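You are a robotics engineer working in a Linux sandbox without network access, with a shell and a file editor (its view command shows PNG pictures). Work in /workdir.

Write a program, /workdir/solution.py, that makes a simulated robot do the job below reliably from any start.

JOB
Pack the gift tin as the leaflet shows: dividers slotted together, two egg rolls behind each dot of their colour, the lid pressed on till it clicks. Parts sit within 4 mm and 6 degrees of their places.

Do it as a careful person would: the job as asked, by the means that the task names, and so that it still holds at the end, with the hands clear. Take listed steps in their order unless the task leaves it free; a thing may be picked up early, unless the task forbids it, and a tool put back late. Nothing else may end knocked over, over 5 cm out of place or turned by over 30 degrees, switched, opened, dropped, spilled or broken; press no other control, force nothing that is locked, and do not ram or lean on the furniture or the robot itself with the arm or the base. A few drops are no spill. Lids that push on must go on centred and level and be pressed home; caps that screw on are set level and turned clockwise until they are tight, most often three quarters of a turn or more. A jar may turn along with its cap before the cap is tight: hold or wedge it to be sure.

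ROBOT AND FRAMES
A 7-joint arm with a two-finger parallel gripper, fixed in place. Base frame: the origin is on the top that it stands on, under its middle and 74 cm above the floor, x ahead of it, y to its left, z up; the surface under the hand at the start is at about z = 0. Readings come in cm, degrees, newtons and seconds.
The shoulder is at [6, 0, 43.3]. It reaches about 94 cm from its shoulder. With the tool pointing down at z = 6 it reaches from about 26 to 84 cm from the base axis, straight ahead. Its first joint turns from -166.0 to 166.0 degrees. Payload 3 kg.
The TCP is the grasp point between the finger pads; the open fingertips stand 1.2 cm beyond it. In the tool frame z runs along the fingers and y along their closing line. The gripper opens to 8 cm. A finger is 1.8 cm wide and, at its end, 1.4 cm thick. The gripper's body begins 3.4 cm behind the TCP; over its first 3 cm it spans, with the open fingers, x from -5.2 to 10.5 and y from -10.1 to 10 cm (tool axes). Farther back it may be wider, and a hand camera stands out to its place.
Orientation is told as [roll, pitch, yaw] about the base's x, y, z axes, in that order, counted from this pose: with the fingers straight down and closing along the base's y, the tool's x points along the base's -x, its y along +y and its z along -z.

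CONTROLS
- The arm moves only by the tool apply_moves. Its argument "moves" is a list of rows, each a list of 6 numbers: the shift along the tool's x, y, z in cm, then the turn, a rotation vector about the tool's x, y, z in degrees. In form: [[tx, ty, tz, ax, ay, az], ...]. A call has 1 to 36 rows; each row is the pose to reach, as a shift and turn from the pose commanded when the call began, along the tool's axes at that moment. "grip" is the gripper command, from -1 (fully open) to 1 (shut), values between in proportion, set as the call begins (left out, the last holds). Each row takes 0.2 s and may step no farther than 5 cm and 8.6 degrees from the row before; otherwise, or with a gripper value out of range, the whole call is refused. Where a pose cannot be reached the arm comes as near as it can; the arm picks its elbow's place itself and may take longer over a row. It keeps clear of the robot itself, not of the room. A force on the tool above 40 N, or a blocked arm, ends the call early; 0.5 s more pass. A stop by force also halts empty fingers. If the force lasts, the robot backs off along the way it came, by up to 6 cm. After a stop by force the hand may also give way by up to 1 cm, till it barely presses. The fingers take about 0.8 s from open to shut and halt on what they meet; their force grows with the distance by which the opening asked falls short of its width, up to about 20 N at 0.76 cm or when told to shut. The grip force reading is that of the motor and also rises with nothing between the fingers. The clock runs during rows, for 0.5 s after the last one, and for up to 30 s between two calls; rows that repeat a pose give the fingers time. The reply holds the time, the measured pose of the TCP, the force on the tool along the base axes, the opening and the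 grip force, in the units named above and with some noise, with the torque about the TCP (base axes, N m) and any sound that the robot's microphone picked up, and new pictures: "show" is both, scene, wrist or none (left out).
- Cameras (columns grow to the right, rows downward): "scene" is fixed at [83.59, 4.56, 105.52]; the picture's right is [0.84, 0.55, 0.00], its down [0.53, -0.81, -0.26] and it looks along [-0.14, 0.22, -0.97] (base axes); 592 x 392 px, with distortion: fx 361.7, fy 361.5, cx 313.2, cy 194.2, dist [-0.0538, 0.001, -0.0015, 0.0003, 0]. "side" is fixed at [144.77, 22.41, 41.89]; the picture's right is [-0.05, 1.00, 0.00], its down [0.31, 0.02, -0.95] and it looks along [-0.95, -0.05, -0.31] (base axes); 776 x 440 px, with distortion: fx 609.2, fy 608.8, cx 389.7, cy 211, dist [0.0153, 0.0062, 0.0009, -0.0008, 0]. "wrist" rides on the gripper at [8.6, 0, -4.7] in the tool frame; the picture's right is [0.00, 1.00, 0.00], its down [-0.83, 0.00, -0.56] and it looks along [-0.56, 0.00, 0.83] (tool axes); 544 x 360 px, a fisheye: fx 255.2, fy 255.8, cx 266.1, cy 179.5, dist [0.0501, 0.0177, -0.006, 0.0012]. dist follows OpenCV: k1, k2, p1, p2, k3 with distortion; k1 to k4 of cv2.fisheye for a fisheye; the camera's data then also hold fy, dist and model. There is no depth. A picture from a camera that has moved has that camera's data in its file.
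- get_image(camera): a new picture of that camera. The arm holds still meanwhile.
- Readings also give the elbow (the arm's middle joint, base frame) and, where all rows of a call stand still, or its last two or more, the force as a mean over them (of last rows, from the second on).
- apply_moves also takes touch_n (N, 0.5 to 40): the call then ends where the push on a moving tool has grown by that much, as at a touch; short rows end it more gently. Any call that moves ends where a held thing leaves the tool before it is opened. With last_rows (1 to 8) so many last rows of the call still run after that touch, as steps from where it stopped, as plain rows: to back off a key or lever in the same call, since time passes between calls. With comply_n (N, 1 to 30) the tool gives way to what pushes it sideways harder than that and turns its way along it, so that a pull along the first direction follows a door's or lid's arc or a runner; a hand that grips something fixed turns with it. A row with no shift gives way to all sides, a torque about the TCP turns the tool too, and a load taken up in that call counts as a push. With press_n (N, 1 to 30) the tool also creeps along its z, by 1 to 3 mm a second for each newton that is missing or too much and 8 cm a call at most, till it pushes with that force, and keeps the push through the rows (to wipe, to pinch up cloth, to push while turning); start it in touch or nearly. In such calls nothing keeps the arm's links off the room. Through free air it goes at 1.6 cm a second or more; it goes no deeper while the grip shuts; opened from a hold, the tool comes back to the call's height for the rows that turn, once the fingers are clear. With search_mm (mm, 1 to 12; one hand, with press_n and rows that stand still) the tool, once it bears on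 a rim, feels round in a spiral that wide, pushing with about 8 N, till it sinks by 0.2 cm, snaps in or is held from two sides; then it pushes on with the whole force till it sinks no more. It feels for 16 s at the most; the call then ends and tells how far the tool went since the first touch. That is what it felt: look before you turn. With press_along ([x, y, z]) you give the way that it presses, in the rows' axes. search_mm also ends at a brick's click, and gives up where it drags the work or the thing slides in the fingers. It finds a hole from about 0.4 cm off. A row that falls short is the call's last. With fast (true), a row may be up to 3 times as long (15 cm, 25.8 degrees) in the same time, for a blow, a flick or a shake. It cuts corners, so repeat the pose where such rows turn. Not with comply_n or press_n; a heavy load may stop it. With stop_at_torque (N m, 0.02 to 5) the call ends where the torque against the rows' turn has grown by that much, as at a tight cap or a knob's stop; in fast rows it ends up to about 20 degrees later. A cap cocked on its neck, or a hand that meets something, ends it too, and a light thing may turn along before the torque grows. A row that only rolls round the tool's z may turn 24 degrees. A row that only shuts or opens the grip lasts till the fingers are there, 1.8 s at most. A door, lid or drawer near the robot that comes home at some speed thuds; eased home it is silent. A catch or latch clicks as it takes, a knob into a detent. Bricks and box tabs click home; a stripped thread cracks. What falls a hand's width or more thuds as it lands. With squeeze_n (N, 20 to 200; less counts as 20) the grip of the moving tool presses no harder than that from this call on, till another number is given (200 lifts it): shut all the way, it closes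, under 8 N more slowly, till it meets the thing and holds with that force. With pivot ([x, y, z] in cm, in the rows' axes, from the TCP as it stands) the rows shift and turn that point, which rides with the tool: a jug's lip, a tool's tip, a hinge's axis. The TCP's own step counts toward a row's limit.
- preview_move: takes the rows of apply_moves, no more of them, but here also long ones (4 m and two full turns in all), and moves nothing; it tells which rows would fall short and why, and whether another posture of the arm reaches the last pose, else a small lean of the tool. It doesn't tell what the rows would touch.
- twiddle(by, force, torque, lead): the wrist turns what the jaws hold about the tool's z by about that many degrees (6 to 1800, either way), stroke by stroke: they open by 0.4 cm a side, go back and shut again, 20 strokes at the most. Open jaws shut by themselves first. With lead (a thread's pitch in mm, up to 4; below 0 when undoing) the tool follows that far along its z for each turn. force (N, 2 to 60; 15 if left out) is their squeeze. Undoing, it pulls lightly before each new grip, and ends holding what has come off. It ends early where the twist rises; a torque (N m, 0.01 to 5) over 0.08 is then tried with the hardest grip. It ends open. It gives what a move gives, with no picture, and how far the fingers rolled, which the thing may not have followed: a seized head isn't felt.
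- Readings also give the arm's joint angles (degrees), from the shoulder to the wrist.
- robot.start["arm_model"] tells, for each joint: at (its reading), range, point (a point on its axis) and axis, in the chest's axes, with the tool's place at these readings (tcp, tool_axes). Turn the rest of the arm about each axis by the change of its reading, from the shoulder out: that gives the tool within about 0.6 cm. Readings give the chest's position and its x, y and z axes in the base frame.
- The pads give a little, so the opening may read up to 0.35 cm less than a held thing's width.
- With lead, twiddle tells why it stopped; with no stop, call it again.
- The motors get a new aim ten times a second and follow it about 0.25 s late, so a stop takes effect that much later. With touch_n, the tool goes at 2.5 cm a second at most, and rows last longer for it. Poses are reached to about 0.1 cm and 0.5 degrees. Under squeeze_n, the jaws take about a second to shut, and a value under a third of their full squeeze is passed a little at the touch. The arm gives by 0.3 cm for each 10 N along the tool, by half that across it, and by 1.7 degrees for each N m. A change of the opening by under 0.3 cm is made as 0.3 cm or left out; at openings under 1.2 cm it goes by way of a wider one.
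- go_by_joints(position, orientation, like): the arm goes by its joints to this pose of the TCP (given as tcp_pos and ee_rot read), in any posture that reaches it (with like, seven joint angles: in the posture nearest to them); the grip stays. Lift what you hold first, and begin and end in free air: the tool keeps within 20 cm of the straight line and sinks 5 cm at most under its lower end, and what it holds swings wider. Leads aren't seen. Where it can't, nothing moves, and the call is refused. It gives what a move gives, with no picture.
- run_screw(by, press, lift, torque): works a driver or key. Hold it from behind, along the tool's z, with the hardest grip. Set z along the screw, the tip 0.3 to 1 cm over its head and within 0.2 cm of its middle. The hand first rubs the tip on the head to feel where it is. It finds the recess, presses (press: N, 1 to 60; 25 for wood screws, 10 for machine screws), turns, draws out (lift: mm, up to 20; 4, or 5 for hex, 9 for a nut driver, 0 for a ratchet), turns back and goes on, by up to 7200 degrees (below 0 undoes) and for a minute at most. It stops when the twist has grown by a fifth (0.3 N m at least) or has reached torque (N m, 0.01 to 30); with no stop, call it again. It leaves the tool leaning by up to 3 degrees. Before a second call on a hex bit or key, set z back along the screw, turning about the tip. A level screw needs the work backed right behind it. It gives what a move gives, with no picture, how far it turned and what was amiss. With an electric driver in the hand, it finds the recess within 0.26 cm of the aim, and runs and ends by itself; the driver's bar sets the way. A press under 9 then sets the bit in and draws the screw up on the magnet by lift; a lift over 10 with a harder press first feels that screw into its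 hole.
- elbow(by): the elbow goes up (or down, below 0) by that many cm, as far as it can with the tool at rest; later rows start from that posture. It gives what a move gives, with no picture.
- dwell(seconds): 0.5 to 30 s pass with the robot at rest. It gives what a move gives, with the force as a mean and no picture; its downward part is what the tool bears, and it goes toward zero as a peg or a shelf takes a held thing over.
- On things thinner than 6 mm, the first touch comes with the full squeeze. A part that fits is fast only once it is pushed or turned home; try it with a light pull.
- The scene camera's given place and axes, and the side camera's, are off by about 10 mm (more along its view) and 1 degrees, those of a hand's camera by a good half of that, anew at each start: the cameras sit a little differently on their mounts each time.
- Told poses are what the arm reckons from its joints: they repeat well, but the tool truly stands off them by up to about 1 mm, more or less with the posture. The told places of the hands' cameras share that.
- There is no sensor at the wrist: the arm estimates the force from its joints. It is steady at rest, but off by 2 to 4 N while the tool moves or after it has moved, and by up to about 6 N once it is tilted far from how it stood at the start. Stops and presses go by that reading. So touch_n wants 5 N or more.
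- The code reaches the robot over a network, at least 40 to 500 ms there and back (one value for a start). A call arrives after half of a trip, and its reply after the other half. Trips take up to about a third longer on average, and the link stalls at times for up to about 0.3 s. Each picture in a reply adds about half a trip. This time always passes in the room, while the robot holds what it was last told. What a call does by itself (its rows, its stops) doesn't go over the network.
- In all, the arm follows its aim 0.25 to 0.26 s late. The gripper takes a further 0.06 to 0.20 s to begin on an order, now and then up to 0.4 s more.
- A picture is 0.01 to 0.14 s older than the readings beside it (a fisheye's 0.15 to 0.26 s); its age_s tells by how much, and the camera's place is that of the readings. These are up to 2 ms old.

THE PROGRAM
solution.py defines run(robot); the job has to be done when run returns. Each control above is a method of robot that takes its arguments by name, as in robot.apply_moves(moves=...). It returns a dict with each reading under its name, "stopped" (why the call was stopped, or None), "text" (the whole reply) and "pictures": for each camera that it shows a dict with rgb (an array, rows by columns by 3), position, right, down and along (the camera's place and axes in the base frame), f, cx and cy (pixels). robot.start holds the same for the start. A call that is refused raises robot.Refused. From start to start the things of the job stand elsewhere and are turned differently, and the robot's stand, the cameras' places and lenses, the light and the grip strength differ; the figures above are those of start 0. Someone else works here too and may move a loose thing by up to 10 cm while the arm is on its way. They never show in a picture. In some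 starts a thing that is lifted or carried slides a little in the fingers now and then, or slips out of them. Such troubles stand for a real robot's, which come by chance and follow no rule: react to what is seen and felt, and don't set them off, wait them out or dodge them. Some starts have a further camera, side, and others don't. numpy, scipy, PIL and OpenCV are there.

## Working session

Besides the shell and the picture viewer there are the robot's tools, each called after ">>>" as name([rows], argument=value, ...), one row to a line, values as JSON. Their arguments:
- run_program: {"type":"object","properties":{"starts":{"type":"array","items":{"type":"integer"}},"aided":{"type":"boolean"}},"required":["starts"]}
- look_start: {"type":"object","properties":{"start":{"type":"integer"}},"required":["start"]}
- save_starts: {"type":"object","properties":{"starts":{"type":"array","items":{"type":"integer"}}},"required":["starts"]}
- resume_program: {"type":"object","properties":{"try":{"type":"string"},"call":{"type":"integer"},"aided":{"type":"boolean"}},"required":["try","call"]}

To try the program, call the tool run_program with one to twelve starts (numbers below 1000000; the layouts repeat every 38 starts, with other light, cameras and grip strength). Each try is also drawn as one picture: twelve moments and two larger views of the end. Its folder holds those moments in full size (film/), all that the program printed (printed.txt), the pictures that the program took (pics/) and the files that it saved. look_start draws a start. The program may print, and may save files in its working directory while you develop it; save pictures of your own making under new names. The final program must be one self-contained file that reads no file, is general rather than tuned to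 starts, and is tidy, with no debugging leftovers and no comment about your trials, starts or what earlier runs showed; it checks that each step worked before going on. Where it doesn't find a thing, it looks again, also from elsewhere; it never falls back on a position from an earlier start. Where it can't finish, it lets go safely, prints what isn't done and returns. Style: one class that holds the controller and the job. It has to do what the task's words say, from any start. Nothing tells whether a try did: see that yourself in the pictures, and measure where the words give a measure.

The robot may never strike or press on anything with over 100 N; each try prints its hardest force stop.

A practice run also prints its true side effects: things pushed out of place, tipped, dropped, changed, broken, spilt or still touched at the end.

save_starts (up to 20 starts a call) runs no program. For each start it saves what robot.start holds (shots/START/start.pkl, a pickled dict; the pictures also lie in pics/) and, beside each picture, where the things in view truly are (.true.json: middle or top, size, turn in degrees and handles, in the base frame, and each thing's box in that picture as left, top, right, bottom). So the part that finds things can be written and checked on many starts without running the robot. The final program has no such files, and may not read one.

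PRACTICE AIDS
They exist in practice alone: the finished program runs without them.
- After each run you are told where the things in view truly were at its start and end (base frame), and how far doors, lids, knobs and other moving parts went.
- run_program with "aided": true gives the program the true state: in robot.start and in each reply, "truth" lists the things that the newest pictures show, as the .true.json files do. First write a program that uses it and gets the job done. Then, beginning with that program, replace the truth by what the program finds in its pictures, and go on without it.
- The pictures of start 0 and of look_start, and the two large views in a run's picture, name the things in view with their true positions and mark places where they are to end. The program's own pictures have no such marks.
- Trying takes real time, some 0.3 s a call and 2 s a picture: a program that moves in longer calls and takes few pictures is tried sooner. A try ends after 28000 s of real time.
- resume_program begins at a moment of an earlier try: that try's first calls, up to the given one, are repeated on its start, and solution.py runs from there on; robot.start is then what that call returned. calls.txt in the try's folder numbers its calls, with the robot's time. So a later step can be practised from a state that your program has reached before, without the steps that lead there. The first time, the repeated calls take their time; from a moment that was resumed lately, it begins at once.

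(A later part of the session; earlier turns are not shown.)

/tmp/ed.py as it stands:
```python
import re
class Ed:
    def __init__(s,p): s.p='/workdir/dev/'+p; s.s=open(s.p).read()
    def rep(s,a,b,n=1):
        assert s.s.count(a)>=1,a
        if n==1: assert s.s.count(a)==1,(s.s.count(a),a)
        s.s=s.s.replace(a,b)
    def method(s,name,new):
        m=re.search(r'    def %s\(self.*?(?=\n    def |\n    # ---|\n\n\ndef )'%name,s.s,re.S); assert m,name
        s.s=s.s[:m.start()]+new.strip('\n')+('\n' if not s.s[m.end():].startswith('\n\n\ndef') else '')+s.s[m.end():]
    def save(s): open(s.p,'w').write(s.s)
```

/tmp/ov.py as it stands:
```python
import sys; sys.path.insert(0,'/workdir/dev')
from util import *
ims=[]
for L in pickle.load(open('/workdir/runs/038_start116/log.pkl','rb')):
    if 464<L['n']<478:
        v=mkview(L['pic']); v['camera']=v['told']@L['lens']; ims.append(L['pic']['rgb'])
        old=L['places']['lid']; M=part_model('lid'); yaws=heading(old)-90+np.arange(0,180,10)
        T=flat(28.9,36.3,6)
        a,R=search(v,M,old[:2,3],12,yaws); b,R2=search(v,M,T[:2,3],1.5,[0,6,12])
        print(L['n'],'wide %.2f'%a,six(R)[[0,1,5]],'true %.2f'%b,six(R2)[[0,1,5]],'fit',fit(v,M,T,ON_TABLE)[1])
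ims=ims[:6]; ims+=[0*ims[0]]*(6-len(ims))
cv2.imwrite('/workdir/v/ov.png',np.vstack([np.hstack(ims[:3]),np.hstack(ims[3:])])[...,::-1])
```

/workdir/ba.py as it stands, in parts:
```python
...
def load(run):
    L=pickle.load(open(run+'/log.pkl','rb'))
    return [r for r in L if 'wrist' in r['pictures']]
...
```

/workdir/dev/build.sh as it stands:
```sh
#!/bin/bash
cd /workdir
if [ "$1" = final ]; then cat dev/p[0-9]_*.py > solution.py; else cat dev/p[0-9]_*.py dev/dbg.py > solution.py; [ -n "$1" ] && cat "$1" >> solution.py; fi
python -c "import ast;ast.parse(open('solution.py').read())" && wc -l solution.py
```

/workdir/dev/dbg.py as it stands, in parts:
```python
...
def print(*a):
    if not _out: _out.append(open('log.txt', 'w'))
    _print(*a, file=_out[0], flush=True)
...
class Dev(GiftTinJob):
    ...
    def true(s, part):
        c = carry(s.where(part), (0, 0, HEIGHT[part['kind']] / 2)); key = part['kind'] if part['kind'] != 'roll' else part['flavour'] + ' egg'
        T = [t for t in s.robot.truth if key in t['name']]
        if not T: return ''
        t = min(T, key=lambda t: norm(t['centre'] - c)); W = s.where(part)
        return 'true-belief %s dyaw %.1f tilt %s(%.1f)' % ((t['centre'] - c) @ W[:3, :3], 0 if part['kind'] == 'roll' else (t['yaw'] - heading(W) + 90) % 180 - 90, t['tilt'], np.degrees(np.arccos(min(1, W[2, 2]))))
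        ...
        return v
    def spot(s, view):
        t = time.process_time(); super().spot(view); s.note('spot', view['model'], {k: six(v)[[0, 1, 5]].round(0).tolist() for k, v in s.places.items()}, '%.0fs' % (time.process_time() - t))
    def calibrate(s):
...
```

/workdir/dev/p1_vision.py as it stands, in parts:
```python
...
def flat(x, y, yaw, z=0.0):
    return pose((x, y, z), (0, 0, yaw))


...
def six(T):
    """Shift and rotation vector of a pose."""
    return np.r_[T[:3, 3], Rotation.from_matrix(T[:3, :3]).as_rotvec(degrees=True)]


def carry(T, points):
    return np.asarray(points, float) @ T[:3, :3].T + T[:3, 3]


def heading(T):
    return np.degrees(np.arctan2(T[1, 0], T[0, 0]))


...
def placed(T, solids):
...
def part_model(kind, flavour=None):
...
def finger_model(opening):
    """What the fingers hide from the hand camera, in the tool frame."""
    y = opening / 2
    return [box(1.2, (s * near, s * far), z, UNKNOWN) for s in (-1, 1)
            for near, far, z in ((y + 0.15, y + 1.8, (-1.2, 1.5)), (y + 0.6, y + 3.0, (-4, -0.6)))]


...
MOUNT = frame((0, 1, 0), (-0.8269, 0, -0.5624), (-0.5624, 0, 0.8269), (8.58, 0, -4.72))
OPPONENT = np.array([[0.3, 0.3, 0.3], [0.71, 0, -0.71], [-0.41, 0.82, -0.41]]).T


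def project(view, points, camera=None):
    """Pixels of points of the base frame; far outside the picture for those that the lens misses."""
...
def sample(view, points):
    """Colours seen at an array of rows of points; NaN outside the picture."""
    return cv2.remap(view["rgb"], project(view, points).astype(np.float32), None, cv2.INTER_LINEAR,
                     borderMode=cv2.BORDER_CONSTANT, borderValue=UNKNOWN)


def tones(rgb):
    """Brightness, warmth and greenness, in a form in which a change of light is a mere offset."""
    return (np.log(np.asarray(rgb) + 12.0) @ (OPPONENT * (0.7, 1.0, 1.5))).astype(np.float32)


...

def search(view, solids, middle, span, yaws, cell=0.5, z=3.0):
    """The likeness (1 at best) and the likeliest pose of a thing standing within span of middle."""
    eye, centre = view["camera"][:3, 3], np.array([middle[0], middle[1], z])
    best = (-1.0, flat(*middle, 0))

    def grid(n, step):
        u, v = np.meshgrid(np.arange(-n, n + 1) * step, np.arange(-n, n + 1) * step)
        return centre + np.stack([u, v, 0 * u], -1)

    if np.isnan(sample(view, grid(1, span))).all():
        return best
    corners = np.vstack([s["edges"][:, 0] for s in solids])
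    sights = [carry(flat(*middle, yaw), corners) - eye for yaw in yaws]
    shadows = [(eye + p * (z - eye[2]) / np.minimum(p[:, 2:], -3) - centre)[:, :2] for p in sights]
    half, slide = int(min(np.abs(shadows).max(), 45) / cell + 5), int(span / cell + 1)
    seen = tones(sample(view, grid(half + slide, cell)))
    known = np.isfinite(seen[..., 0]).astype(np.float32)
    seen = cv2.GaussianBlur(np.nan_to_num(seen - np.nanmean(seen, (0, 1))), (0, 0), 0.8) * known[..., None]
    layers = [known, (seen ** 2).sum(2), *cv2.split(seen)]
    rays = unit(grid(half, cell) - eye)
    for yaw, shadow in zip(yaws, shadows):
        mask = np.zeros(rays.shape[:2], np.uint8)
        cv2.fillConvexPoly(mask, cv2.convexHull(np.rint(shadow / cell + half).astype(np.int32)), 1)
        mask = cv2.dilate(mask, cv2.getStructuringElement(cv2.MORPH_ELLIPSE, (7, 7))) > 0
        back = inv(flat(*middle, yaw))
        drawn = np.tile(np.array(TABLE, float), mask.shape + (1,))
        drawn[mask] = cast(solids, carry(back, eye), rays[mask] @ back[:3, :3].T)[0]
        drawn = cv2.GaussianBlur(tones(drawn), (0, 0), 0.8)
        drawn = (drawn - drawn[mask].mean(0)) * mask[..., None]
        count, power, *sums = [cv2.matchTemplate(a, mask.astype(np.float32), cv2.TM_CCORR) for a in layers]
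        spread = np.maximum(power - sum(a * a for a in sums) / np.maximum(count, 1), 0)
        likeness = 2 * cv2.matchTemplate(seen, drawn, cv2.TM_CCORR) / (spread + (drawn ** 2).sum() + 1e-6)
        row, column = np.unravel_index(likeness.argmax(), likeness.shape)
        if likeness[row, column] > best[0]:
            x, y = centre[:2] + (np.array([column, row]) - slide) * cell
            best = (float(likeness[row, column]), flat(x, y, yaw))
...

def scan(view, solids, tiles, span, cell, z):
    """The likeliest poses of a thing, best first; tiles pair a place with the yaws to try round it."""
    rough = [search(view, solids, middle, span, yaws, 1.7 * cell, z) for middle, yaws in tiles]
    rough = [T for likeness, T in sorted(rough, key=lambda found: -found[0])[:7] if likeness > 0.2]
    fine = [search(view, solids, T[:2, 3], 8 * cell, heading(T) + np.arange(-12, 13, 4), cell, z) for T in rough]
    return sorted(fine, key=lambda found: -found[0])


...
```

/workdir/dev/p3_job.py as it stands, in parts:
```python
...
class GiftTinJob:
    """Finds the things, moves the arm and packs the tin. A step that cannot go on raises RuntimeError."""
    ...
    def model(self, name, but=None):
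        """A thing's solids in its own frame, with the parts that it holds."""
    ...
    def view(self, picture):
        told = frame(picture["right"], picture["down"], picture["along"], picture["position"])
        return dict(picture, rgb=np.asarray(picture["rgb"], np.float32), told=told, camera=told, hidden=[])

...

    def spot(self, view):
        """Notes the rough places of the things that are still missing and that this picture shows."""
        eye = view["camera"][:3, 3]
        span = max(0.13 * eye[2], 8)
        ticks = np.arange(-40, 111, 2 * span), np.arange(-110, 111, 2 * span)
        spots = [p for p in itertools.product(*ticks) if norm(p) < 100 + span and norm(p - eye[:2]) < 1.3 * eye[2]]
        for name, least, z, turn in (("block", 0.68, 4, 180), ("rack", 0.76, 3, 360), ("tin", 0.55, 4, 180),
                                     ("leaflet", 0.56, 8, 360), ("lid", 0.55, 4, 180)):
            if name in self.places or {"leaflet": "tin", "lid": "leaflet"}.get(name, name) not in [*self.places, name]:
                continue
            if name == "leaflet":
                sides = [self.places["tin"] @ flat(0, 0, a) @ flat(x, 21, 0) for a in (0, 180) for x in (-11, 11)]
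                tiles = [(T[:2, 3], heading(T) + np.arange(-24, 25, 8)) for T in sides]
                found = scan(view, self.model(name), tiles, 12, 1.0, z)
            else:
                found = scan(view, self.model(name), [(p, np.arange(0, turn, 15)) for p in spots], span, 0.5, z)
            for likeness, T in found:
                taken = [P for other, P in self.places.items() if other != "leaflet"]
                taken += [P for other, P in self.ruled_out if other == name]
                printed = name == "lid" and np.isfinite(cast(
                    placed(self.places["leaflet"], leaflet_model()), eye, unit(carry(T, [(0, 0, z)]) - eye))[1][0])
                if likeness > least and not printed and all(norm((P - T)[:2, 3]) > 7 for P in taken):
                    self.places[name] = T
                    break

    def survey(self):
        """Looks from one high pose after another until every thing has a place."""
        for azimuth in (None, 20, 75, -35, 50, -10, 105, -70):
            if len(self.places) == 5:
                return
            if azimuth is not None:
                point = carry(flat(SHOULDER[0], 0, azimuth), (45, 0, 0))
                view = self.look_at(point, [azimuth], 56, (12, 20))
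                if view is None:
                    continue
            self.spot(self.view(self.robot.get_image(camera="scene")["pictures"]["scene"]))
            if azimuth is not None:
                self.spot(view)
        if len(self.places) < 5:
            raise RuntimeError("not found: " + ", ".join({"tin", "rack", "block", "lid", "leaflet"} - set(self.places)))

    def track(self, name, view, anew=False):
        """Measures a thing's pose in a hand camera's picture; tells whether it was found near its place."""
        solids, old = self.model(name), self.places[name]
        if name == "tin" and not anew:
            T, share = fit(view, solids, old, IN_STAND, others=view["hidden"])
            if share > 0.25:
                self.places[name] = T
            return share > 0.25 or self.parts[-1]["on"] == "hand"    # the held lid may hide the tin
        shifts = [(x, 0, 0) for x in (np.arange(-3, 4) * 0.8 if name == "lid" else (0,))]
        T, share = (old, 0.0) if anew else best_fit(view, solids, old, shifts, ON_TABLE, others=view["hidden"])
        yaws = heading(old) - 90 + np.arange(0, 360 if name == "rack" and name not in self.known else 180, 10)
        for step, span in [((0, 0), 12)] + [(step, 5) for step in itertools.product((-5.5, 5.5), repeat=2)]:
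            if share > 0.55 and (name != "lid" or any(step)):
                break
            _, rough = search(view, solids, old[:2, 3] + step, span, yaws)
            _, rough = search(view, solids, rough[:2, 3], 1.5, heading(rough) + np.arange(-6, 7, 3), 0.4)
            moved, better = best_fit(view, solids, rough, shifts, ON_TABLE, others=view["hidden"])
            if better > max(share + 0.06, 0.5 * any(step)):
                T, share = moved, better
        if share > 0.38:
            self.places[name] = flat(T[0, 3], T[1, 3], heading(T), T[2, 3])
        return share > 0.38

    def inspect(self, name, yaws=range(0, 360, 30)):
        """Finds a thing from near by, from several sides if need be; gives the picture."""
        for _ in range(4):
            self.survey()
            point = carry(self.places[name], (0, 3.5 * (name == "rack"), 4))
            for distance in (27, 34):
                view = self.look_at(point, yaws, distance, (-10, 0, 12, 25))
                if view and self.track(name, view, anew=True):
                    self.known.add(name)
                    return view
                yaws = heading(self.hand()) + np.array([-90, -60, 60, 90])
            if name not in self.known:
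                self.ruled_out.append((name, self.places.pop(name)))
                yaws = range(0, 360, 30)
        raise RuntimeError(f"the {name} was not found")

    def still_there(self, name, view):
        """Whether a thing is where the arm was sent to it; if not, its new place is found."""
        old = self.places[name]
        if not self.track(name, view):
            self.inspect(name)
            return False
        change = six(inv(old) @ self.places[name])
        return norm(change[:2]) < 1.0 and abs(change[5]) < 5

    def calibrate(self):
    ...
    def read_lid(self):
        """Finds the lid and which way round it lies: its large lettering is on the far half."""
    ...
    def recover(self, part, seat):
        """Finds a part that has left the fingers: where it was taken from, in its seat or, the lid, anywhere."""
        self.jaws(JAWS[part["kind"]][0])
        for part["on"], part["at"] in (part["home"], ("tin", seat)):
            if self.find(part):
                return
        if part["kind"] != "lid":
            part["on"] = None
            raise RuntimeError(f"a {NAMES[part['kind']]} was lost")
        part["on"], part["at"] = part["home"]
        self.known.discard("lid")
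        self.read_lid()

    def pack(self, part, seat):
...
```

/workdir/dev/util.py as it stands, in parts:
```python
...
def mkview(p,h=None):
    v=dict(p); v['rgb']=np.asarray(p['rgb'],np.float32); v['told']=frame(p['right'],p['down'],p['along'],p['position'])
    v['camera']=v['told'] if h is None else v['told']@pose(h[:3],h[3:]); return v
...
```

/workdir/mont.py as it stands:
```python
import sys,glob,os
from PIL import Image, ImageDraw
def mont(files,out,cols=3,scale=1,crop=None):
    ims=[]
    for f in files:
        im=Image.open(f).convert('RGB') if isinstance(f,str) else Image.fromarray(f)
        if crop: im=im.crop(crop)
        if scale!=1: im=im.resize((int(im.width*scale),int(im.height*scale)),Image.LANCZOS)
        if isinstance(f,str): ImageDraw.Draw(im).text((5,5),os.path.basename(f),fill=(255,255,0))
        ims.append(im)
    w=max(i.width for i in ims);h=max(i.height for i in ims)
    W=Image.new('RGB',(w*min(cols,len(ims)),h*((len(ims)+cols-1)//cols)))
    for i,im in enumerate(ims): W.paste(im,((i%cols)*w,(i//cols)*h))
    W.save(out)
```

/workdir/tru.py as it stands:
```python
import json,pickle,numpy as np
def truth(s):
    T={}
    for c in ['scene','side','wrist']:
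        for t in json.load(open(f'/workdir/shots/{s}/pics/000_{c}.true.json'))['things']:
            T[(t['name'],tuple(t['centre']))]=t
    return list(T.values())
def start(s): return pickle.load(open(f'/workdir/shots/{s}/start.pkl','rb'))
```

```bash
cd /workdir; timeout 200 python /tmp/ov.py; tail -40 runs/038_start116/log.txt | cut -c1-220; cat /tmp/lidonly.py
```

```text
465 wide 0.33 [ 21.51  33.81 -25.61] true 0.14 [26.9 34.3  0. ] fit 0.6739130434782609
469 wide 0.32 [31.51 52.31 44.39] true 0.13 [27.9 34.3  0. ] fit 0.8210023866348448
471 wide 0.37 [27.51 48.81 64.39] true 0.32 [27.9 37.3  0. ] fit 0.7433628318584071
473 wide 0.33 [ 31.51  49.31 -35.61] true 0.28 [26.9 37.3  0. ] fit 0.810077519379845
475 wide 0.37 [27.51 48.81 64.39] true 0.33 [27.9 37.3  0. ] fit 0.7419354838709677
477 wide 0.33 [ 31.51  49.31 -35.61] true 0.27 [26.9 37.3  0. ] fit 0.810077519379845
[#384 t584] TAKE roll strawberry [72.45 28.73  0.83]
[#388 t591] track block  True [0.72] [ 0.05  0.04 -0.02  0.    0.   -0.06]
[#393 t598] grip 2.11/0.1 1.87/1.4
[#395 t603] taken hand w 1.83 1.0 tilt -0 [-0.03  0.    7.01] [ 21.  48.   3.  83.  -3.  49. -46.]
[#398 t606] track tin  True [0.6] [ 0.03 -0.   -0.02  0.06 -0.03  0.04]
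[#398 t606] lower true-belief [ 0.05  0.07 -0.01] dyaw 0.0 tilt 0(0.1)
[#406 t618] shows tin True [] c0.52 m0.02 [-0.1  0.1] true-belief [ 0.1   0.1  -0.03] dyaw 0.0 tilt 0(0.2)
[#406 t618] TAKE roll black sesame [69.75 35.29  0.81]
[#410 t625] track block  True [0.61] [-0.02 -0.    0.02  0.    0.    0.03]
[#419 t636] grip 2.15/0.1 1.87/0.7 1.87/1.0 1.87/0.7 1.87/0.6
[#421 t641] taken hand w 1.87 1.2 tilt 0 [0.   0.   6.92] [ 26.  49.   4.  81.  -4.  50. -40.]
[#424 t644] track tin  True [0.4] [-0.13  0.03 -0.03 -0.02  0.01 -0.11]
[#424 t644] lower true-belief [ 0.07  0.04 -0.11] dyaw 0.0 tilt 0(0.2)
[#432 t657] shows tin True [] c0.67 m0.01 [-0.1  0. ] true-belief [0.02 0.11 0.01] dyaw 0.0 tilt 0(0.2)
[#432 t657] TAKE roll black sesame [76.78 27.24  0.83]
[#436 t664] track block  True [0.73] [-0.02 -0.   -0.01  0.    0.   -0.06]
[#441 t671] grip 2.18/0.1 1.91/1.2
[#445 t677] taken hand w 1.91 0.4 tilt 0 [-0.    0.    7.03] [ 19.  56.   3.  69.  -3.  55. -49.]
[#448 t681] track tin  True [0.47] [ 0.02  0.01  0.01 -0.02  0.01  0.13]
[#448 t681] lower true-belief [0.02 0.05 0.05] dyaw 0.0 tilt 0(0.2)
[#457 t694] shows tin True [] c0.70 m0.02 [-0.4 -0.1] true-belief [-0.08  0.01 -0.  ] dyaw 0.0 tilt 0(0.2)
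[#459 t698] track lid anew True [0.93] [ 0.01  0.01 -0.01  0.    0.   -0.09]
[#459 t698] leaflet [0.52] [-0.  0. -0. -0.  0. -0.]
[#459 t698] TAKE lid None [21.07 39.78  0.02]
[#463 t704] track lid  True [0.85, 0.61] [-0.06  0.03  0.01  0.    0.   -0.04]
[#466 t713] taken lid w 8.0 0.0 tilt 0 [0. 0. 0.] [ 83.  11. -12. 151.   7.  18.  60.]
[#466 t713] TAKE lid None [21.01 39.81  0.04]
[#469 t716] track lid  False [0.15, 0.09, 0.08] [ 0.  0.  0.  0.  0. -0.]
[#471 t724] track lid anew False [0.1, 0.02] [ 0.  0.  0.  0.  0. -0.]
  #472 posture differs [ 85.  -4.  -8. 144. -32.  52. -50.] [ 73.  -4.   4. 145. -31.  51. -51.]
[#473 t730] track lid anew False [0.09, 0.06] [ 0.  0.  0.  0.  0. -0.]
[#475 t736] track lid anew False [0.12, 0.03] [ 0.  0.  0.  0.  0. -0.]
[#477 t742] track lid anew False [0.1, 0.07] [ 0.  0.  0.  0.  0. -0.]
[#479 t747] track lid anew False [0.13, 0.04] [ 0.  0.  0.  0.  0. -0.]
  #480 posture differs [ 87.  -4. -10. 144. -32.  52. -50.] [ 74.  -4.   3. 144. -31.  52. -51.]
[#481 t753] track lid anew False [0.1, 0.06] [ 0.  0.  0.  0.  0. -0.]
[#483 t759] track lid anew False [0.12, 0.03] [ 0.  0.  0.  0.  0. -0.]
[#485 t766] track lid anew False [0.1, 0.06] [ 0.  0.  0.  0.  0. -0.]
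Not done, as the lid was not found. Still to be packed: lid.
[#486 t770] END
def work(s):
    views = s.calibrate(); s.read_dots(views); s.track_leaflet(views); s.inspect("rack")
    for p in s.parts[:5]: pass
    s.read_lid(); s.pack(s.parts[-1], flat(0, 0, 0, 6.2))
_uh = Dev.under_hand
def under_hand(s, part):
    FITS.clear(); r = _uh(s, part); s.note('UNDER', r, FITS, s.true(part))
    if not part.get('probed'):
        part['probed'] = True; H = s.hand(); W = s.where(part)
        for d in ((1.2, 0), (-1.5, 0), (3, 0), (-3, 0), (5, 0), (-5.5, 0), (7.5, 0), (-8, 0), (0, 1.2), (2, -2), (-3, 4)):
            G = pose(W[:3, :3] @ (d[0], d[1], 0)) @ H
            if hand_gaps([G], np.vstack([HAND_BALLS, finger_balls(8)]), s.obstacles(but='lid'))[0] > 0.3 and s.in_reach(G):
                s.move(G, 1.5); s.look(); LOG[-1]['probe'] = d; s.move(H, 1.5)
        s.settle(H)
    return r
Dev.work, Dev.under_hand = work, under_hand
```

View /workdir/v/ov.png

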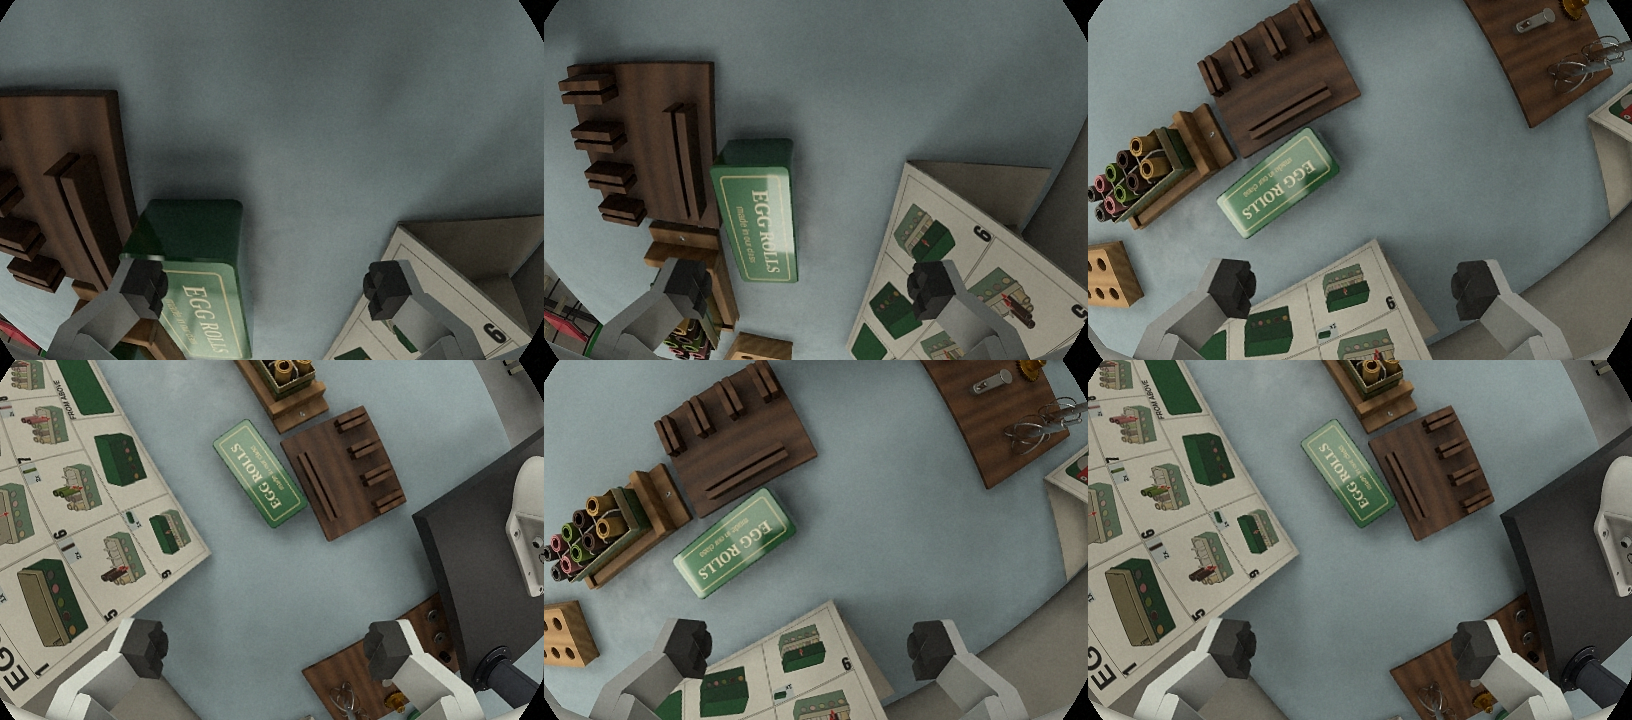

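```bash
cd /tmp; cat > /tmp/e1.py <<'EOF'
from ed import Ed
e=Ed('p1_vision.py')
e.rep('''def search(view, solids, middle, span, yaws, cell=0.5, z=3.0):
    """The likeness (1 at best) and the likeliest pose of a thing standing within span of middle."""''',
'''def search(view, solids, middle, span, yaws, cell=0.5, z=3.0, stress=(1, 1, 1)):
    """The likeness (1 at best) and the likeliest pose of a thing standing within span of middle;
    stress weighs the three tones."""''')
e.rep('''    seen = tones(sample(view, grid(half + slide, cell)))
''','''    seen = tones(sample(view, grid(half + slide, cell))) * np.float32(stress)
''')
e.rep('''cv2.GaussianBlur(tones(drawn), (0, 0), 0.8)''','''cv2.GaussianBlur(tones(drawn) * np.float32(stress), (0, 0), 0.8)''')
e.save()
EOF
python /tmp/e1.py
cat > /tmp/ls.py <<'EOF'
import sys,glob; sys.path.insert(0,'/workdir/dev')
from util import *
cv2.setNumThreads(1)
half=int(sys.argv[1])
rng=np.random.default_rng(half)
M=part_model('lid')
runs=sorted(glob.glob('/workdir/runs/03[68]_start*/log.pkl'))[half::2]
V=[(1,1,1),(0,0,1),(0.3,0.5,1),(0,0.5,1)]
tot=np.zeros(len(V)); n=0
for f in runs:
    Ls=pickle.load(open(f,'rb')); got=[]
    for L in Ls:
        t=[t for t in L['truth'] if 'lid' in t['name']]
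        if not t or t[0]['centre'][2]>2.6 or 'lid' not in L['places']: continue
        t=t[0]; v=mkview(L['pic']); v['camera']=v['told']@L['lens']
        T=flat(t['centre'][0],t['centre'][1],t['yaw'])
        uv=project(v,carry(T,[(x,y,4.35) for x in(-7,7) for y in(-3,3)]))
        if not((uv>10).all() and (uv[:,0]<534).all() and (uv[:,1]<300).all()): continue
        if norm(v['camera'][:3,3]-T[:3,3])>42: continue
        got.append((L,v,T))
    for L,v,T in got[-3:]+got[:1]:
        a=rng.uniform(0,6.28); old=T[:2,3]+rng.uniform(4,10)*np.array([np.cos(a),np.sin(a)])
        out=[]
        for k,s in enumerate(V):
            l,R=search(v,M,old,12,heading(T)+rng.uniform(-5,5)-90+np.arange(0,180,10),stress=s)
            l2,R=search(v,M,R[:2,3],1.5,heading(R)+np.arange(-6,7,3),0.4,stress=s)
            d=six(inv(T)@R); d[5]=(d[5]+90)%180-90
            ok=abs(d[0])<2 and abs(d[1])<0.9 and abs(d[5])<8; tot[k]+=ok
            out.append('%s%.2f(%.1f %.1f %.0f)'%(' ' if ok else 'X',l2,d[0],d[1],d[5]))
        n+=1
        if any('X' in o for o in out): print(f[14:26],L['n'],*out,flush=True)
print(n,tot)
EOF
(timeout 250 python /tmp/ls.py 0 > /tmp/ls0.txt 2>&1 & timeout 250 python /tmp/ls.py 1 > /tmp/ls1.txt 2>&1; wait); cat /tmp/ls0.txt /tmp/ls1.txt
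```

```text
038_start111 14 X0.63(1.5 -1.0 -3)  0.75(1.5 -0.6 1) X0.71(1.5 -1.0 -2) X0.71(1.5 -0.9 1)
038_start113 465 X0.53(-3.3 -0.2 6)  0.70(-0.5 -0.1 -1)  0.65(-0.5 -0.1 2)  0.69(-0.5 -0.1 1)
038_start113 5  0.50(0.0 0.4 -6)  0.58(-0.1 0.9 -2)  0.55(0.0 0.8 3) X0.56(-0.1 1.0 -3)
038_start116 481 X0.30(8.2 -10.6 -29)  0.54(-0.5 -0.1 -2)  0.47(-0.5 -0.0 -1)  0.52(-0.5 -0.1 -3)
038_start116 483 X0.41(15.1 -13.2 -12)  0.54(-0.0 -0.0 -0)  0.46(-0.0 0.1 -1)  0.53(-0.0 -0.0 -0)
038_start116 485 X0.33(-7.1 -12.9 -8)  0.54(-0.2 0.1 -0)  0.47(-0.2 -0.0 -0)  0.54(-0.2 -0.0 -2)
038_start120 5 X0.72(0.7 -1.1 3) X0.80(0.7 -1.0 1) X0.78(0.7 -1.0 3) X0.78(0.7 -1.0 1)
48 [42. 47. 46. 45.]
036_start109 530 X0.35(17.1 14.4 24) X0.47(-0.5 -1.2 -14) X0.40(-0.5 -1.2 -15) X0.46(-0.5 -1.2 -17)
036_start115 550 X0.55(20.4 10.9 17)  0.55(-0.4 -0.1 -1)  0.48(-0.9 0.3 -3)  0.54(-0.4 -0.1 -3)
038_start117 8 X0.69(1.0 -1.8 -4) X0.78(1.0 -1.7 -3) X0.76(1.0 -1.7 -3) X0.76(1.0 -1.7 -2)
48 [45. 46. 46. 46.]
```

```bash
cd /tmp; cat > /tmp/e2.py <<'EOF'
from ed import Ed
e=Ed('p1_vision.py')
e.rep('''def search(view, solids, middle, span, yaws, cell=0.5, z=3.0, stress=(1, 1, 1)):''',
'''def search(view, solids, middle, span, yaws, cell=0.5, z=3.0, stress=ALL_TONES):''')
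e.rep('''[-0.41, 0.82, -0.41]]).T
''','''[-0.41, 0.82, -0.41]]).T
ALL_TONES, GREENNESS = (1, 1, 1), (0, 0, 1)    # glare makes the lid pale, but leaves it green
''')
e.rep('''def scan(view, solids, tiles, span, cell, z):
    """The likeliest poses of a thing, best first; tiles pair a place with the yaws to try round it."""
    rough = [search(view, solids, middle, span, yaws, 1.7 * cell, z) for middle, yaws in tiles]
    rough = [T for likeness, T in sorted(rough, key=lambda found: -found[0])[:7] if likeness > 0.2]
    fine = [search(view, solids, T[:2, 3], 8 * cell, heading(T) + np.arange(-12, 13, 4), cell, z) for T in rough]
''','''def scan(view, solids, tiles, span, cell, z, stress=ALL_TONES):
    """The likeliest poses of a thing, best first; tiles pair a place with the yaws to try round it."""
    rough = [search(view, solids, middle, span, yaws, 1.7 * cell, z, stress) for middle, yaws in tiles]
    rough = [T for likeness, T in sorted(rough, key=lambda found: -found[0])[:7] if likeness > 0.2]
    fine = [search(view, solids, T[:2, 3], 8 * cell, heading(T) + np.arange(-12, 13, 4), cell, z, stress)
            for T in rough]
''')
e.save()
e=Ed('p3_job.py')
e.rep('''        for step, span in [((0, 0), 12)] + [(step, 5) for step in itertools.product((-5.5, 5.5), repeat=2)]:
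            if share > 0.55 and (name != "lid" or any(step)):
                break
            _, rough = search(view, solids, old[:2, 3] + step, span, yaws)
            _, rough = search(view, solids, rough[:2, 3], 1.5, heading(rough) + np.arange(-6, 7, 3), 0.4)
''','''        tiles = [((0, 0), 12)] + [(step, 5) for step in itertools.product((-5.5, 5.5), repeat=2)]
        for (step, span), stress in itertools.product(tiles, [GREENNESS] * (name == "lid") + [ALL_TONES]):
            if share > 0.55 and (name != "lid" or any(step)):
                break
            _, rough = search(view, solids, old[:2, 3] + step, span, yaws, stress=stress)
            turns = heading(rough) + np.arange(-6, 7, 3)
            _, rough = search(view, solids, rough[:2, 3], 1.5, turns, 0.4, stress=stress)
''')
e.rep('''            if name not in self.known:
                self.ruled_out.append((name, self.places.pop(name)))
                yaws = range(0, 360, 30)
''','''            if name not in self.known:
                self.ruled_out.append((name, self.places[name]))
            if name not in self.known or name == "lid":
                del self.places[name]
                self.known.discard(name)
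                yaws = range(0, 360, 30)
''')
e.rep('''        if not self.track(name, view):
            self.inspect(name)
            return False
        change = six(inv(old) @ self.places[name])
        return norm(change[:2]) < 1.0 and abs(change[5]) < 5
''','''        if self.track(name, view):
            change = six(inv(old) @ self.places[name])
            return norm(change[:2]) < 1.0 and abs(change[5]) < 5
        if name == "lid":
            self.read_lid()
        else:
            self.inspect(name)
        return False
''')
e.rep('''        self.known.discard("lid")
        self.read_lid()
''','''        self.read_lid()
''')
e.save()
EOF
python /tmp/e2.py; ls /workdir/shots | wc -l; ls /workdir/shots/3; cat /workdir/dev/tru.py
cat > /tmp/ls2.py <<'EOF'
import sys,glob; sys.path.insert(0,'/workdir/dev')
from util import *
cv2.setNumThreads(1)
half=int(sys.argv[1])
M=part_model('lid')
for s in sorted(int(d.split('/')[-1]) for d in glob.glob('/workdir/shots/*'))[half::2][:20]:
    st=pickle.load(open(f'/workdir/shots/{s}/start.pkl','rb')); view=mkview(st['pictures']['scene'])
    import json
    tr=json.load(open(glob.glob(f'/workdir/shots/{s}/**/*scene*.true.json',recursive=True)[0]))
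    if s==half: print(str(tr)[:600])
    eye=view['camera'][:3,3]; span=max(0.13*eye[2],8)
    ticks = np.arange(-40, 111, 2 * span), np.arange(-110, 111, 2 * span)
    spots = [p for p in itertools.product(*ticks) if norm(p) < 100 + span and norm(p - eye[:2]) < 1.3 * eye[2]]
    out=[]
    for S in (ALL_TONES,GREENNESS):
        f=scan(view,M,[(p,np.arange(0,180,15)) for p in spots],span,0.5,4,S)
        out.append(' '.join('%.2f(%.0f,%.0f)'%(l,T[0,3],T[1,3]) for l,T in f[:4]))
    print(s,' | '.join(out),flush=True)
EOF
(timeout 100 python /tmp/ls2.py 0 > /tmp/ls0.txt 2>&1 & timeout 100 python /tmp/ls2.py 1 > /tmp/ls1.txt 2>&1; wait); cat /tmp/ls0.txt /tmp/ls1.txt
```

```text
38
pics
start.pkl
{'time_s': 0.0, 'things': [{'name': 'long divider', 'centre': [33.8, 22.7, 5.1], 'size': [13.0, 0.2, 7.7], 'yaw': -33.0, 'tilt': 0, 'foot_top_z': [1.2, 8.9], 'box': [197, 119, 217, 163]}, {'name': 'short divider', 'centre': [23.9, 19.1, 5.1], 'size': [4.9, 0.2, 7.7], 'yaw': 57.0, 'tilt': 0, 'foot_top_z': [1.2, 8.9], 'box': [163, 125, 186, 139]}, {'name': 'short divider', 'centre': [27.4, 16.8, 5.1], 'size': [4.9, 0.2, 7.7], 'yaw': 57.0, 'tilt': 0, 'foot_top_z': [1.2, 8.9], 'box': [167, 137, 190, 151]}, {'name': 'short divider', 'centre': [30.9, 14.4, 5.1], 'size': [4.9, 0.2, 7.7], 'yaw': 57.0,
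0 0.75(25,37) 0.74(25,37) 0.71(77,50) 0.50(-19,-10) | 0.76(25,37) 0.76(25,37) 0.73(77,50) 0.60(25,37)
2 0.58(58,49) 0.58(58,49) 0.46(19,37) 0.42(42,0) | 0.57(22,37) 0.56(58,49) 0.56(58,49) 0.31(47,49)
4 0.73(74,16) 0.73(51,-22) 0.72(51,-22) 0.68(107,65) | 0.79(74,15) 0.76(107,65) 0.75(51,-22) 0.75(51,-22)
6 0.76(44,43) 0.73(80,53) 0.73(80,53) 0.54(-28,30) | 0.78(44,43) 0.74(80,53) 0.74(80,53) 0.73(-27,30)
8 0.73(65,49) 0.58(34,37) 0.58(33,36) 0.47(-19,-10) | 0.75(65,49) 0.46(36,38) 0.45(36,37) 0.28(29,70)
10 0.77(31,45) 0.63(76,42) 0.40(1,-31) 0.39(16,-24) | 0.81(31,45) 0.61(76,43) 0.53(-18,25) 0.52(-19,24)
12 0.75(70,46) 0.75(70,46) 0.62(36,32) 0.52(-40,19) | 0.78(70,46) 0.78(70,46) 0.74(-38,18) 0.71(36,32)
14 0.75(57,55) 0.75(57,55) 0.73(26,44) 0.73(26,44) | 0.78(57,54) 0.78(27,44) 0.78(26,44) 0.78(57,54)
16 0.75(45,60) 0.72(49,12) 0.49(53,28) 0.44(-10,28) | 0.75(45,60) 0.73(49,12) 0.43(54,28) 0.42(24,106)
18 0.77(52,40) 0.77(52,40) 0.74(86,53) 0.65(-21,30) | 0.86(-21,29) 0.85(-22,29) 0.78(52,40) 0.78(52,40)
20 0.61(53,14) 0.59(39,52) 0.58(39,52) 0.44(-4,32) | 0.74(39,51) 0.74(38,52) 0.59(54,13) 0.38(54,9)
22 0.74(30,60) 0.70(17,121) 0.70(17,120) 0.66(40,20) | 0.80(30,60) 0.69(17,120) 0.69(17,121) 0.66(41,20)
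24 0.76(29,36) 0.76(29,36) 0.74(29,36) 0.66(67,50) | 0.82(29,36) 0.82(29,36) 0.81(29,36) 0.81(29,36)
26 0.74(56,49) 0.74(56,49) 0.73(28,40) 0.72(28,40) | 0.79(28,41) 0.79(28,41) 0.78(28,40) 0.78(28,40)
28 0.76(19,45) 0.75(64,50) 0.51(33,77) 0.50(48,56) | 0.78(19,46) 0.77(64,50) 0.46(48,56) 0.35(64,34)
30 0.74(19,31) 0.69(63,47) 0.50(47,50) 0.44(48,47) | 0.79(19,32) 0.71(64,48) 0.45(-27,26) 0.44(-26,26)
32 0.75(31,43) 0.75(30,42) 0.75(30,43) 0.75(30,43) | 0.82(30,43) 0.82(30,43) 0.81(30,43) 0.81(30,43)
34 0.75(40,8) 0.75(40,8) 0.73(77,-14) 0.72(77,-14) | 0.75(40,8) 0.75(40,8) 0.75(76,-14) 0.74(77,-14)
36 0.76(42,52) 0.73(49,23) 0.73(49,23) 0.53(52,40) | 0.83(42,53) 0.73(49,23) 0.71(49,23) 0.45(52,40)
{'time_s': 0.0, 'things': [{'name': 'long divider', 'centre': [21.5, 26.0, 5.1], 'size': [13.0, 0.2, 7.7], 'yaw': 22.0, 'tilt': 0, 'foot_top_z': [1.2, 8.9], 'box': [136, 160, 199, 199]}, {'name': 'short divider', 'centre': [18.7, 15.8, 5.1], 'size': [4.9, 0.2, 7.7], 'yaw': 112.0, 'tilt': 0, 'foot_top_z': [1.2, 8.9], 'box': [150, 216, 164, 229]}, {'name': 'short divider', 'centre': [22.7, 17.4, 5.1], 'size': [4.9, 0.2, 7.7], 'yaw': 112.0, 'tilt': 0, 'foot_top_z': [1.2, 8.9], 'box': [168, 206, 184, 225]}, {'name': 'short divider', 'centre': [26.6, 18.9, 5.1], 'size': [4.9, 0.2, 7.7], 'yaw': 112.
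1 0.76(28,37) 0.76(28,37) 0.75(27,37) 0.74(27,37) | 0.77(28,37) 0.77(28,37) 0.77(27,37) 0.77(27,37)
3 0.73(29,41) 0.73(29,41) 0.71(65,49) 0.52(48,54) | 0.74(29,41) 0.74(29,41) 0.71(65,51) 0.69(29,41)
5 0.75(23,40) 0.61(69,36) 0.44(54,41) 0.43(5,-27) | 0.78(23,40) 0.58(69,36) 0.54(-25,20) 0.53(-25,20)
7 0.68(30,50) 0.66(30,50) 0.61(74,47) 0.51(-32,28) | 0.78(30,49) 0.78(30,49) 0.66(-32,27) 0.63(-31,28)
9 0.68(75,46) 0.65(-24,30) 0.53(-22,29) 0.49(-20,28) | 0.70(-24,30) 0.66(75,46) 0.60(-23,28) 0.58(-22,28)
11 0.71(40,60) 0.51(52,44) 0.49(49,41) 0.42(57,10) | 0.78(40,60) 0.60(40,62) 0.48(50,43) 0.47(52,44)
13 0.73(41,63) 0.71(51,37) 0.71(51,37) 0.46(53,53) | 0.80(41,63) 0.69(51,37) 0.69(52,37) 0.41(53,53)
15 0.60(50,19) 0.58(50,19) 0.58(38,54) 0.56(38,55) | 0.73(38,54) 0.73(38,54) 0.60(50,19) 0.58(50,19)
17 0.78(33,41) 0.78(33,41) 0.77(33,41) 0.73(59,55) | 0.81(33,42) 0.80(32,41) 0.80(33,41) 0.75(59,55)
19 0.78(34,52) 0.68(51,10) 0.47(53,26) 0.46(-9,27) | 0.84(34,52) 0.68(51,10) 0.67(51,10) 0.46(23,99)
21 0.76(23,28) 0.72(54,48) 0.72(54,48) 0.70(24,28) | 0.81(-31,26) 0.80(-30,26) 0.78(23,28) 0.74(54,48)
23 0.75(26,36) 0.72(57,49) 0.72(57,49) 0.52(40,51) | 0.77(26,36) 0.74(57,49) 0.73(57,49) 0.46(40,51)
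25 0.74(69,47) 0.74(69,48) 0.64(23,49) 0.63(23,49) | 0.76(69,47) 0.75(69,48) 0.64(23,49) 0.64(23,49)
27 0.70(43,-31) 0.66(52,4) 0.66(52,4) 0.65(52,4) | 0.70(43,-32) 0.68(51,4) 0.68(52,4) 0.68(52,4)
29 0.75(-13,43) 0.75(42,7) 0.67(69,-5) 0.57(-12,43) | 0.79(42,7) 0.76(-13,43) 0.70(-13,43) 0.65(69,-5)
31 0.69(68,38) 0.69(21,38) 0.68(21,37) 0.68(-30,25) | 0.83(-30,26) 0.83(-30,26) 0.77(21,37) 0.77(22,37)
33 0.76(24,36) 0.75(24,36) 0.75(73,49) 0.75(73,49) | 0.78(24,36) 0.78(24,36) 0.77(73,49) 0.77(73,49)
35 0.74(50,20) 0.74(50,20) 0.73(39,51) 0.73(39,52) | 0.76(40,51) 0.76(39,51) 0.75(50,21) 0.75(50,21)
37 0.62(24,39) 0.61(24,39) 0.61(24,39) 0.53(56,48) | 0.73(24,39) 0.72(24,39) 0.72(24,39) 0.49(56,49)
cat: /workdir/dev/tru.py: No such file or directory
```

```bash
cd /tmp; cat > /tmp/e3.py <<'EOF'
from ed import Ed
e=Ed('p3_job.py')
e.rep('''    def spot(self, view):
''','''    def spot(self, view, lid_stress):
''')
e.rep('''                found = scan(view, self.model(name), [(p, np.arange(0, turn, 15)) for p in spots], span, 0.5, z)
''','''                tiles = [(p, np.arange(0, turn, 15)) for p in spots]
                found = scan(view, self.model(name), tiles, span, 0.5, z, lid_stress if name == "lid" else ALL_TONES)
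''')
e.rep('''        for azimuth in (None, 20, 75, -35, 50, -10, 105, -70):
''','''        for stress, azimuth in itertools.product((ALL_TONES, GREENNESS), (None, 20, 75, -35, 50, -10, 105, -70)):
''')
e.rep('''["pictures"]["scene"]))
            if azimuth is not None:
                self.spot(view)
''','''["pictures"]["scene"]), stress)
            if azimuth is not None:
                self.spot(view, stress)
''')
e.save()
s=open('/workdir/dev/dbg.py').read()
s=s.replace("def spot(s, view):","def spot(s, view, st):").replace("super().spot(view);","super().spot(view, st);")
open('/workdir/dev/dbg.py','w').write(s)
EOF
python /tmp/e3.py
cat > /tmp/ls3.py <<'EOF'
import sys,glob; sys.path.insert(0,'/workdir/dev')
from util import *
cv2.setNumThreads(1)
half=int(sys.argv[1])
rng=np.random.default_rng(half)
class R: pass
runs=sorted(glob.glob('/workdir/runs/03[68]_start*/log.pkl'))[half::2]
n=0;good=0;t0=time.time()
for f in runs:
    Ls=pickle.load(open(f,'rb')); got=[]
    for L in Ls:
        t=[t for t in L['truth'] if 'lid' in t['name']]
        if not t or t[0]['centre'][2]>2.6 or 'lid' not in L['places'] or L['n']<40: continue
        t=t[0]; v=mkview(L['pic']); v['camera']=v['told']@L['lens']
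        T=flat(t['centre'][0],t['centre'][1],t['yaw'])
        uv=project(v,carry(T,[(x,y,4.35) for x in(-7,7) for y in(-3,3)]))
        if not((uv>10).all() and (uv[:,0]<534).all() and (uv[:,1]<330).all()): continue
        if norm(v['camera'][:3,3]-T[:3,3])>42: continue
        got.append((L,v,T))
    for L,v,T in (got[-4:] if '116' not in f else got[-10:]):
        r=R(); r.start=L['state']; j=GiftTinJob(r); j.places=dict(L['places']); j.parts=[dict(p) for p in L['parts']]; j.dots=L['dots']; j.known={'lid'}
        j.parts[-1].update(on='lid',at=np.eye(4))
        v['hidden']=placed(L['hand'],finger_model(L['state']['grip_width']))
        a=rng.uniform(0,6.28); old=T[:2,3]+rng.uniform(0,10)*np.array([np.cos(a),np.sin(a)])
        j.places['lid']=flat(*old,heading(T)+rng.uniform(-6,6))
        ok=j.track('lid',v,anew=bool(n%2))
        d=six(inv(T)@j.places['lid']); d[5]=(d[5]+90)%180-90
        fine=ok and abs(d[0])<.3 and abs(d[1])<.3 and abs(d[5])<2; n+=1; good+=fine
        if not fine: print(f[14:26],L['n'],ok,d,flush=True)
print(n,good,time.time()-t0)
EOF
(timeout 200 python /tmp/ls3.py 0 > /tmp/ls0.txt 2>&1 & timeout 200 python /tmp/ls3.py 1 > /tmp/ls1.txt 2>&1; wait); cat /tmp/ls0.txt /tmp/ls1.txt; cd /workdir; dev/build.sh
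```

```text
53 53 77.04461765289307
036_start107 248 False [ 5.28 -0.16  0.    0.    0.   -0.49]
48 47 77.93167185783386
1422 solution.py
```

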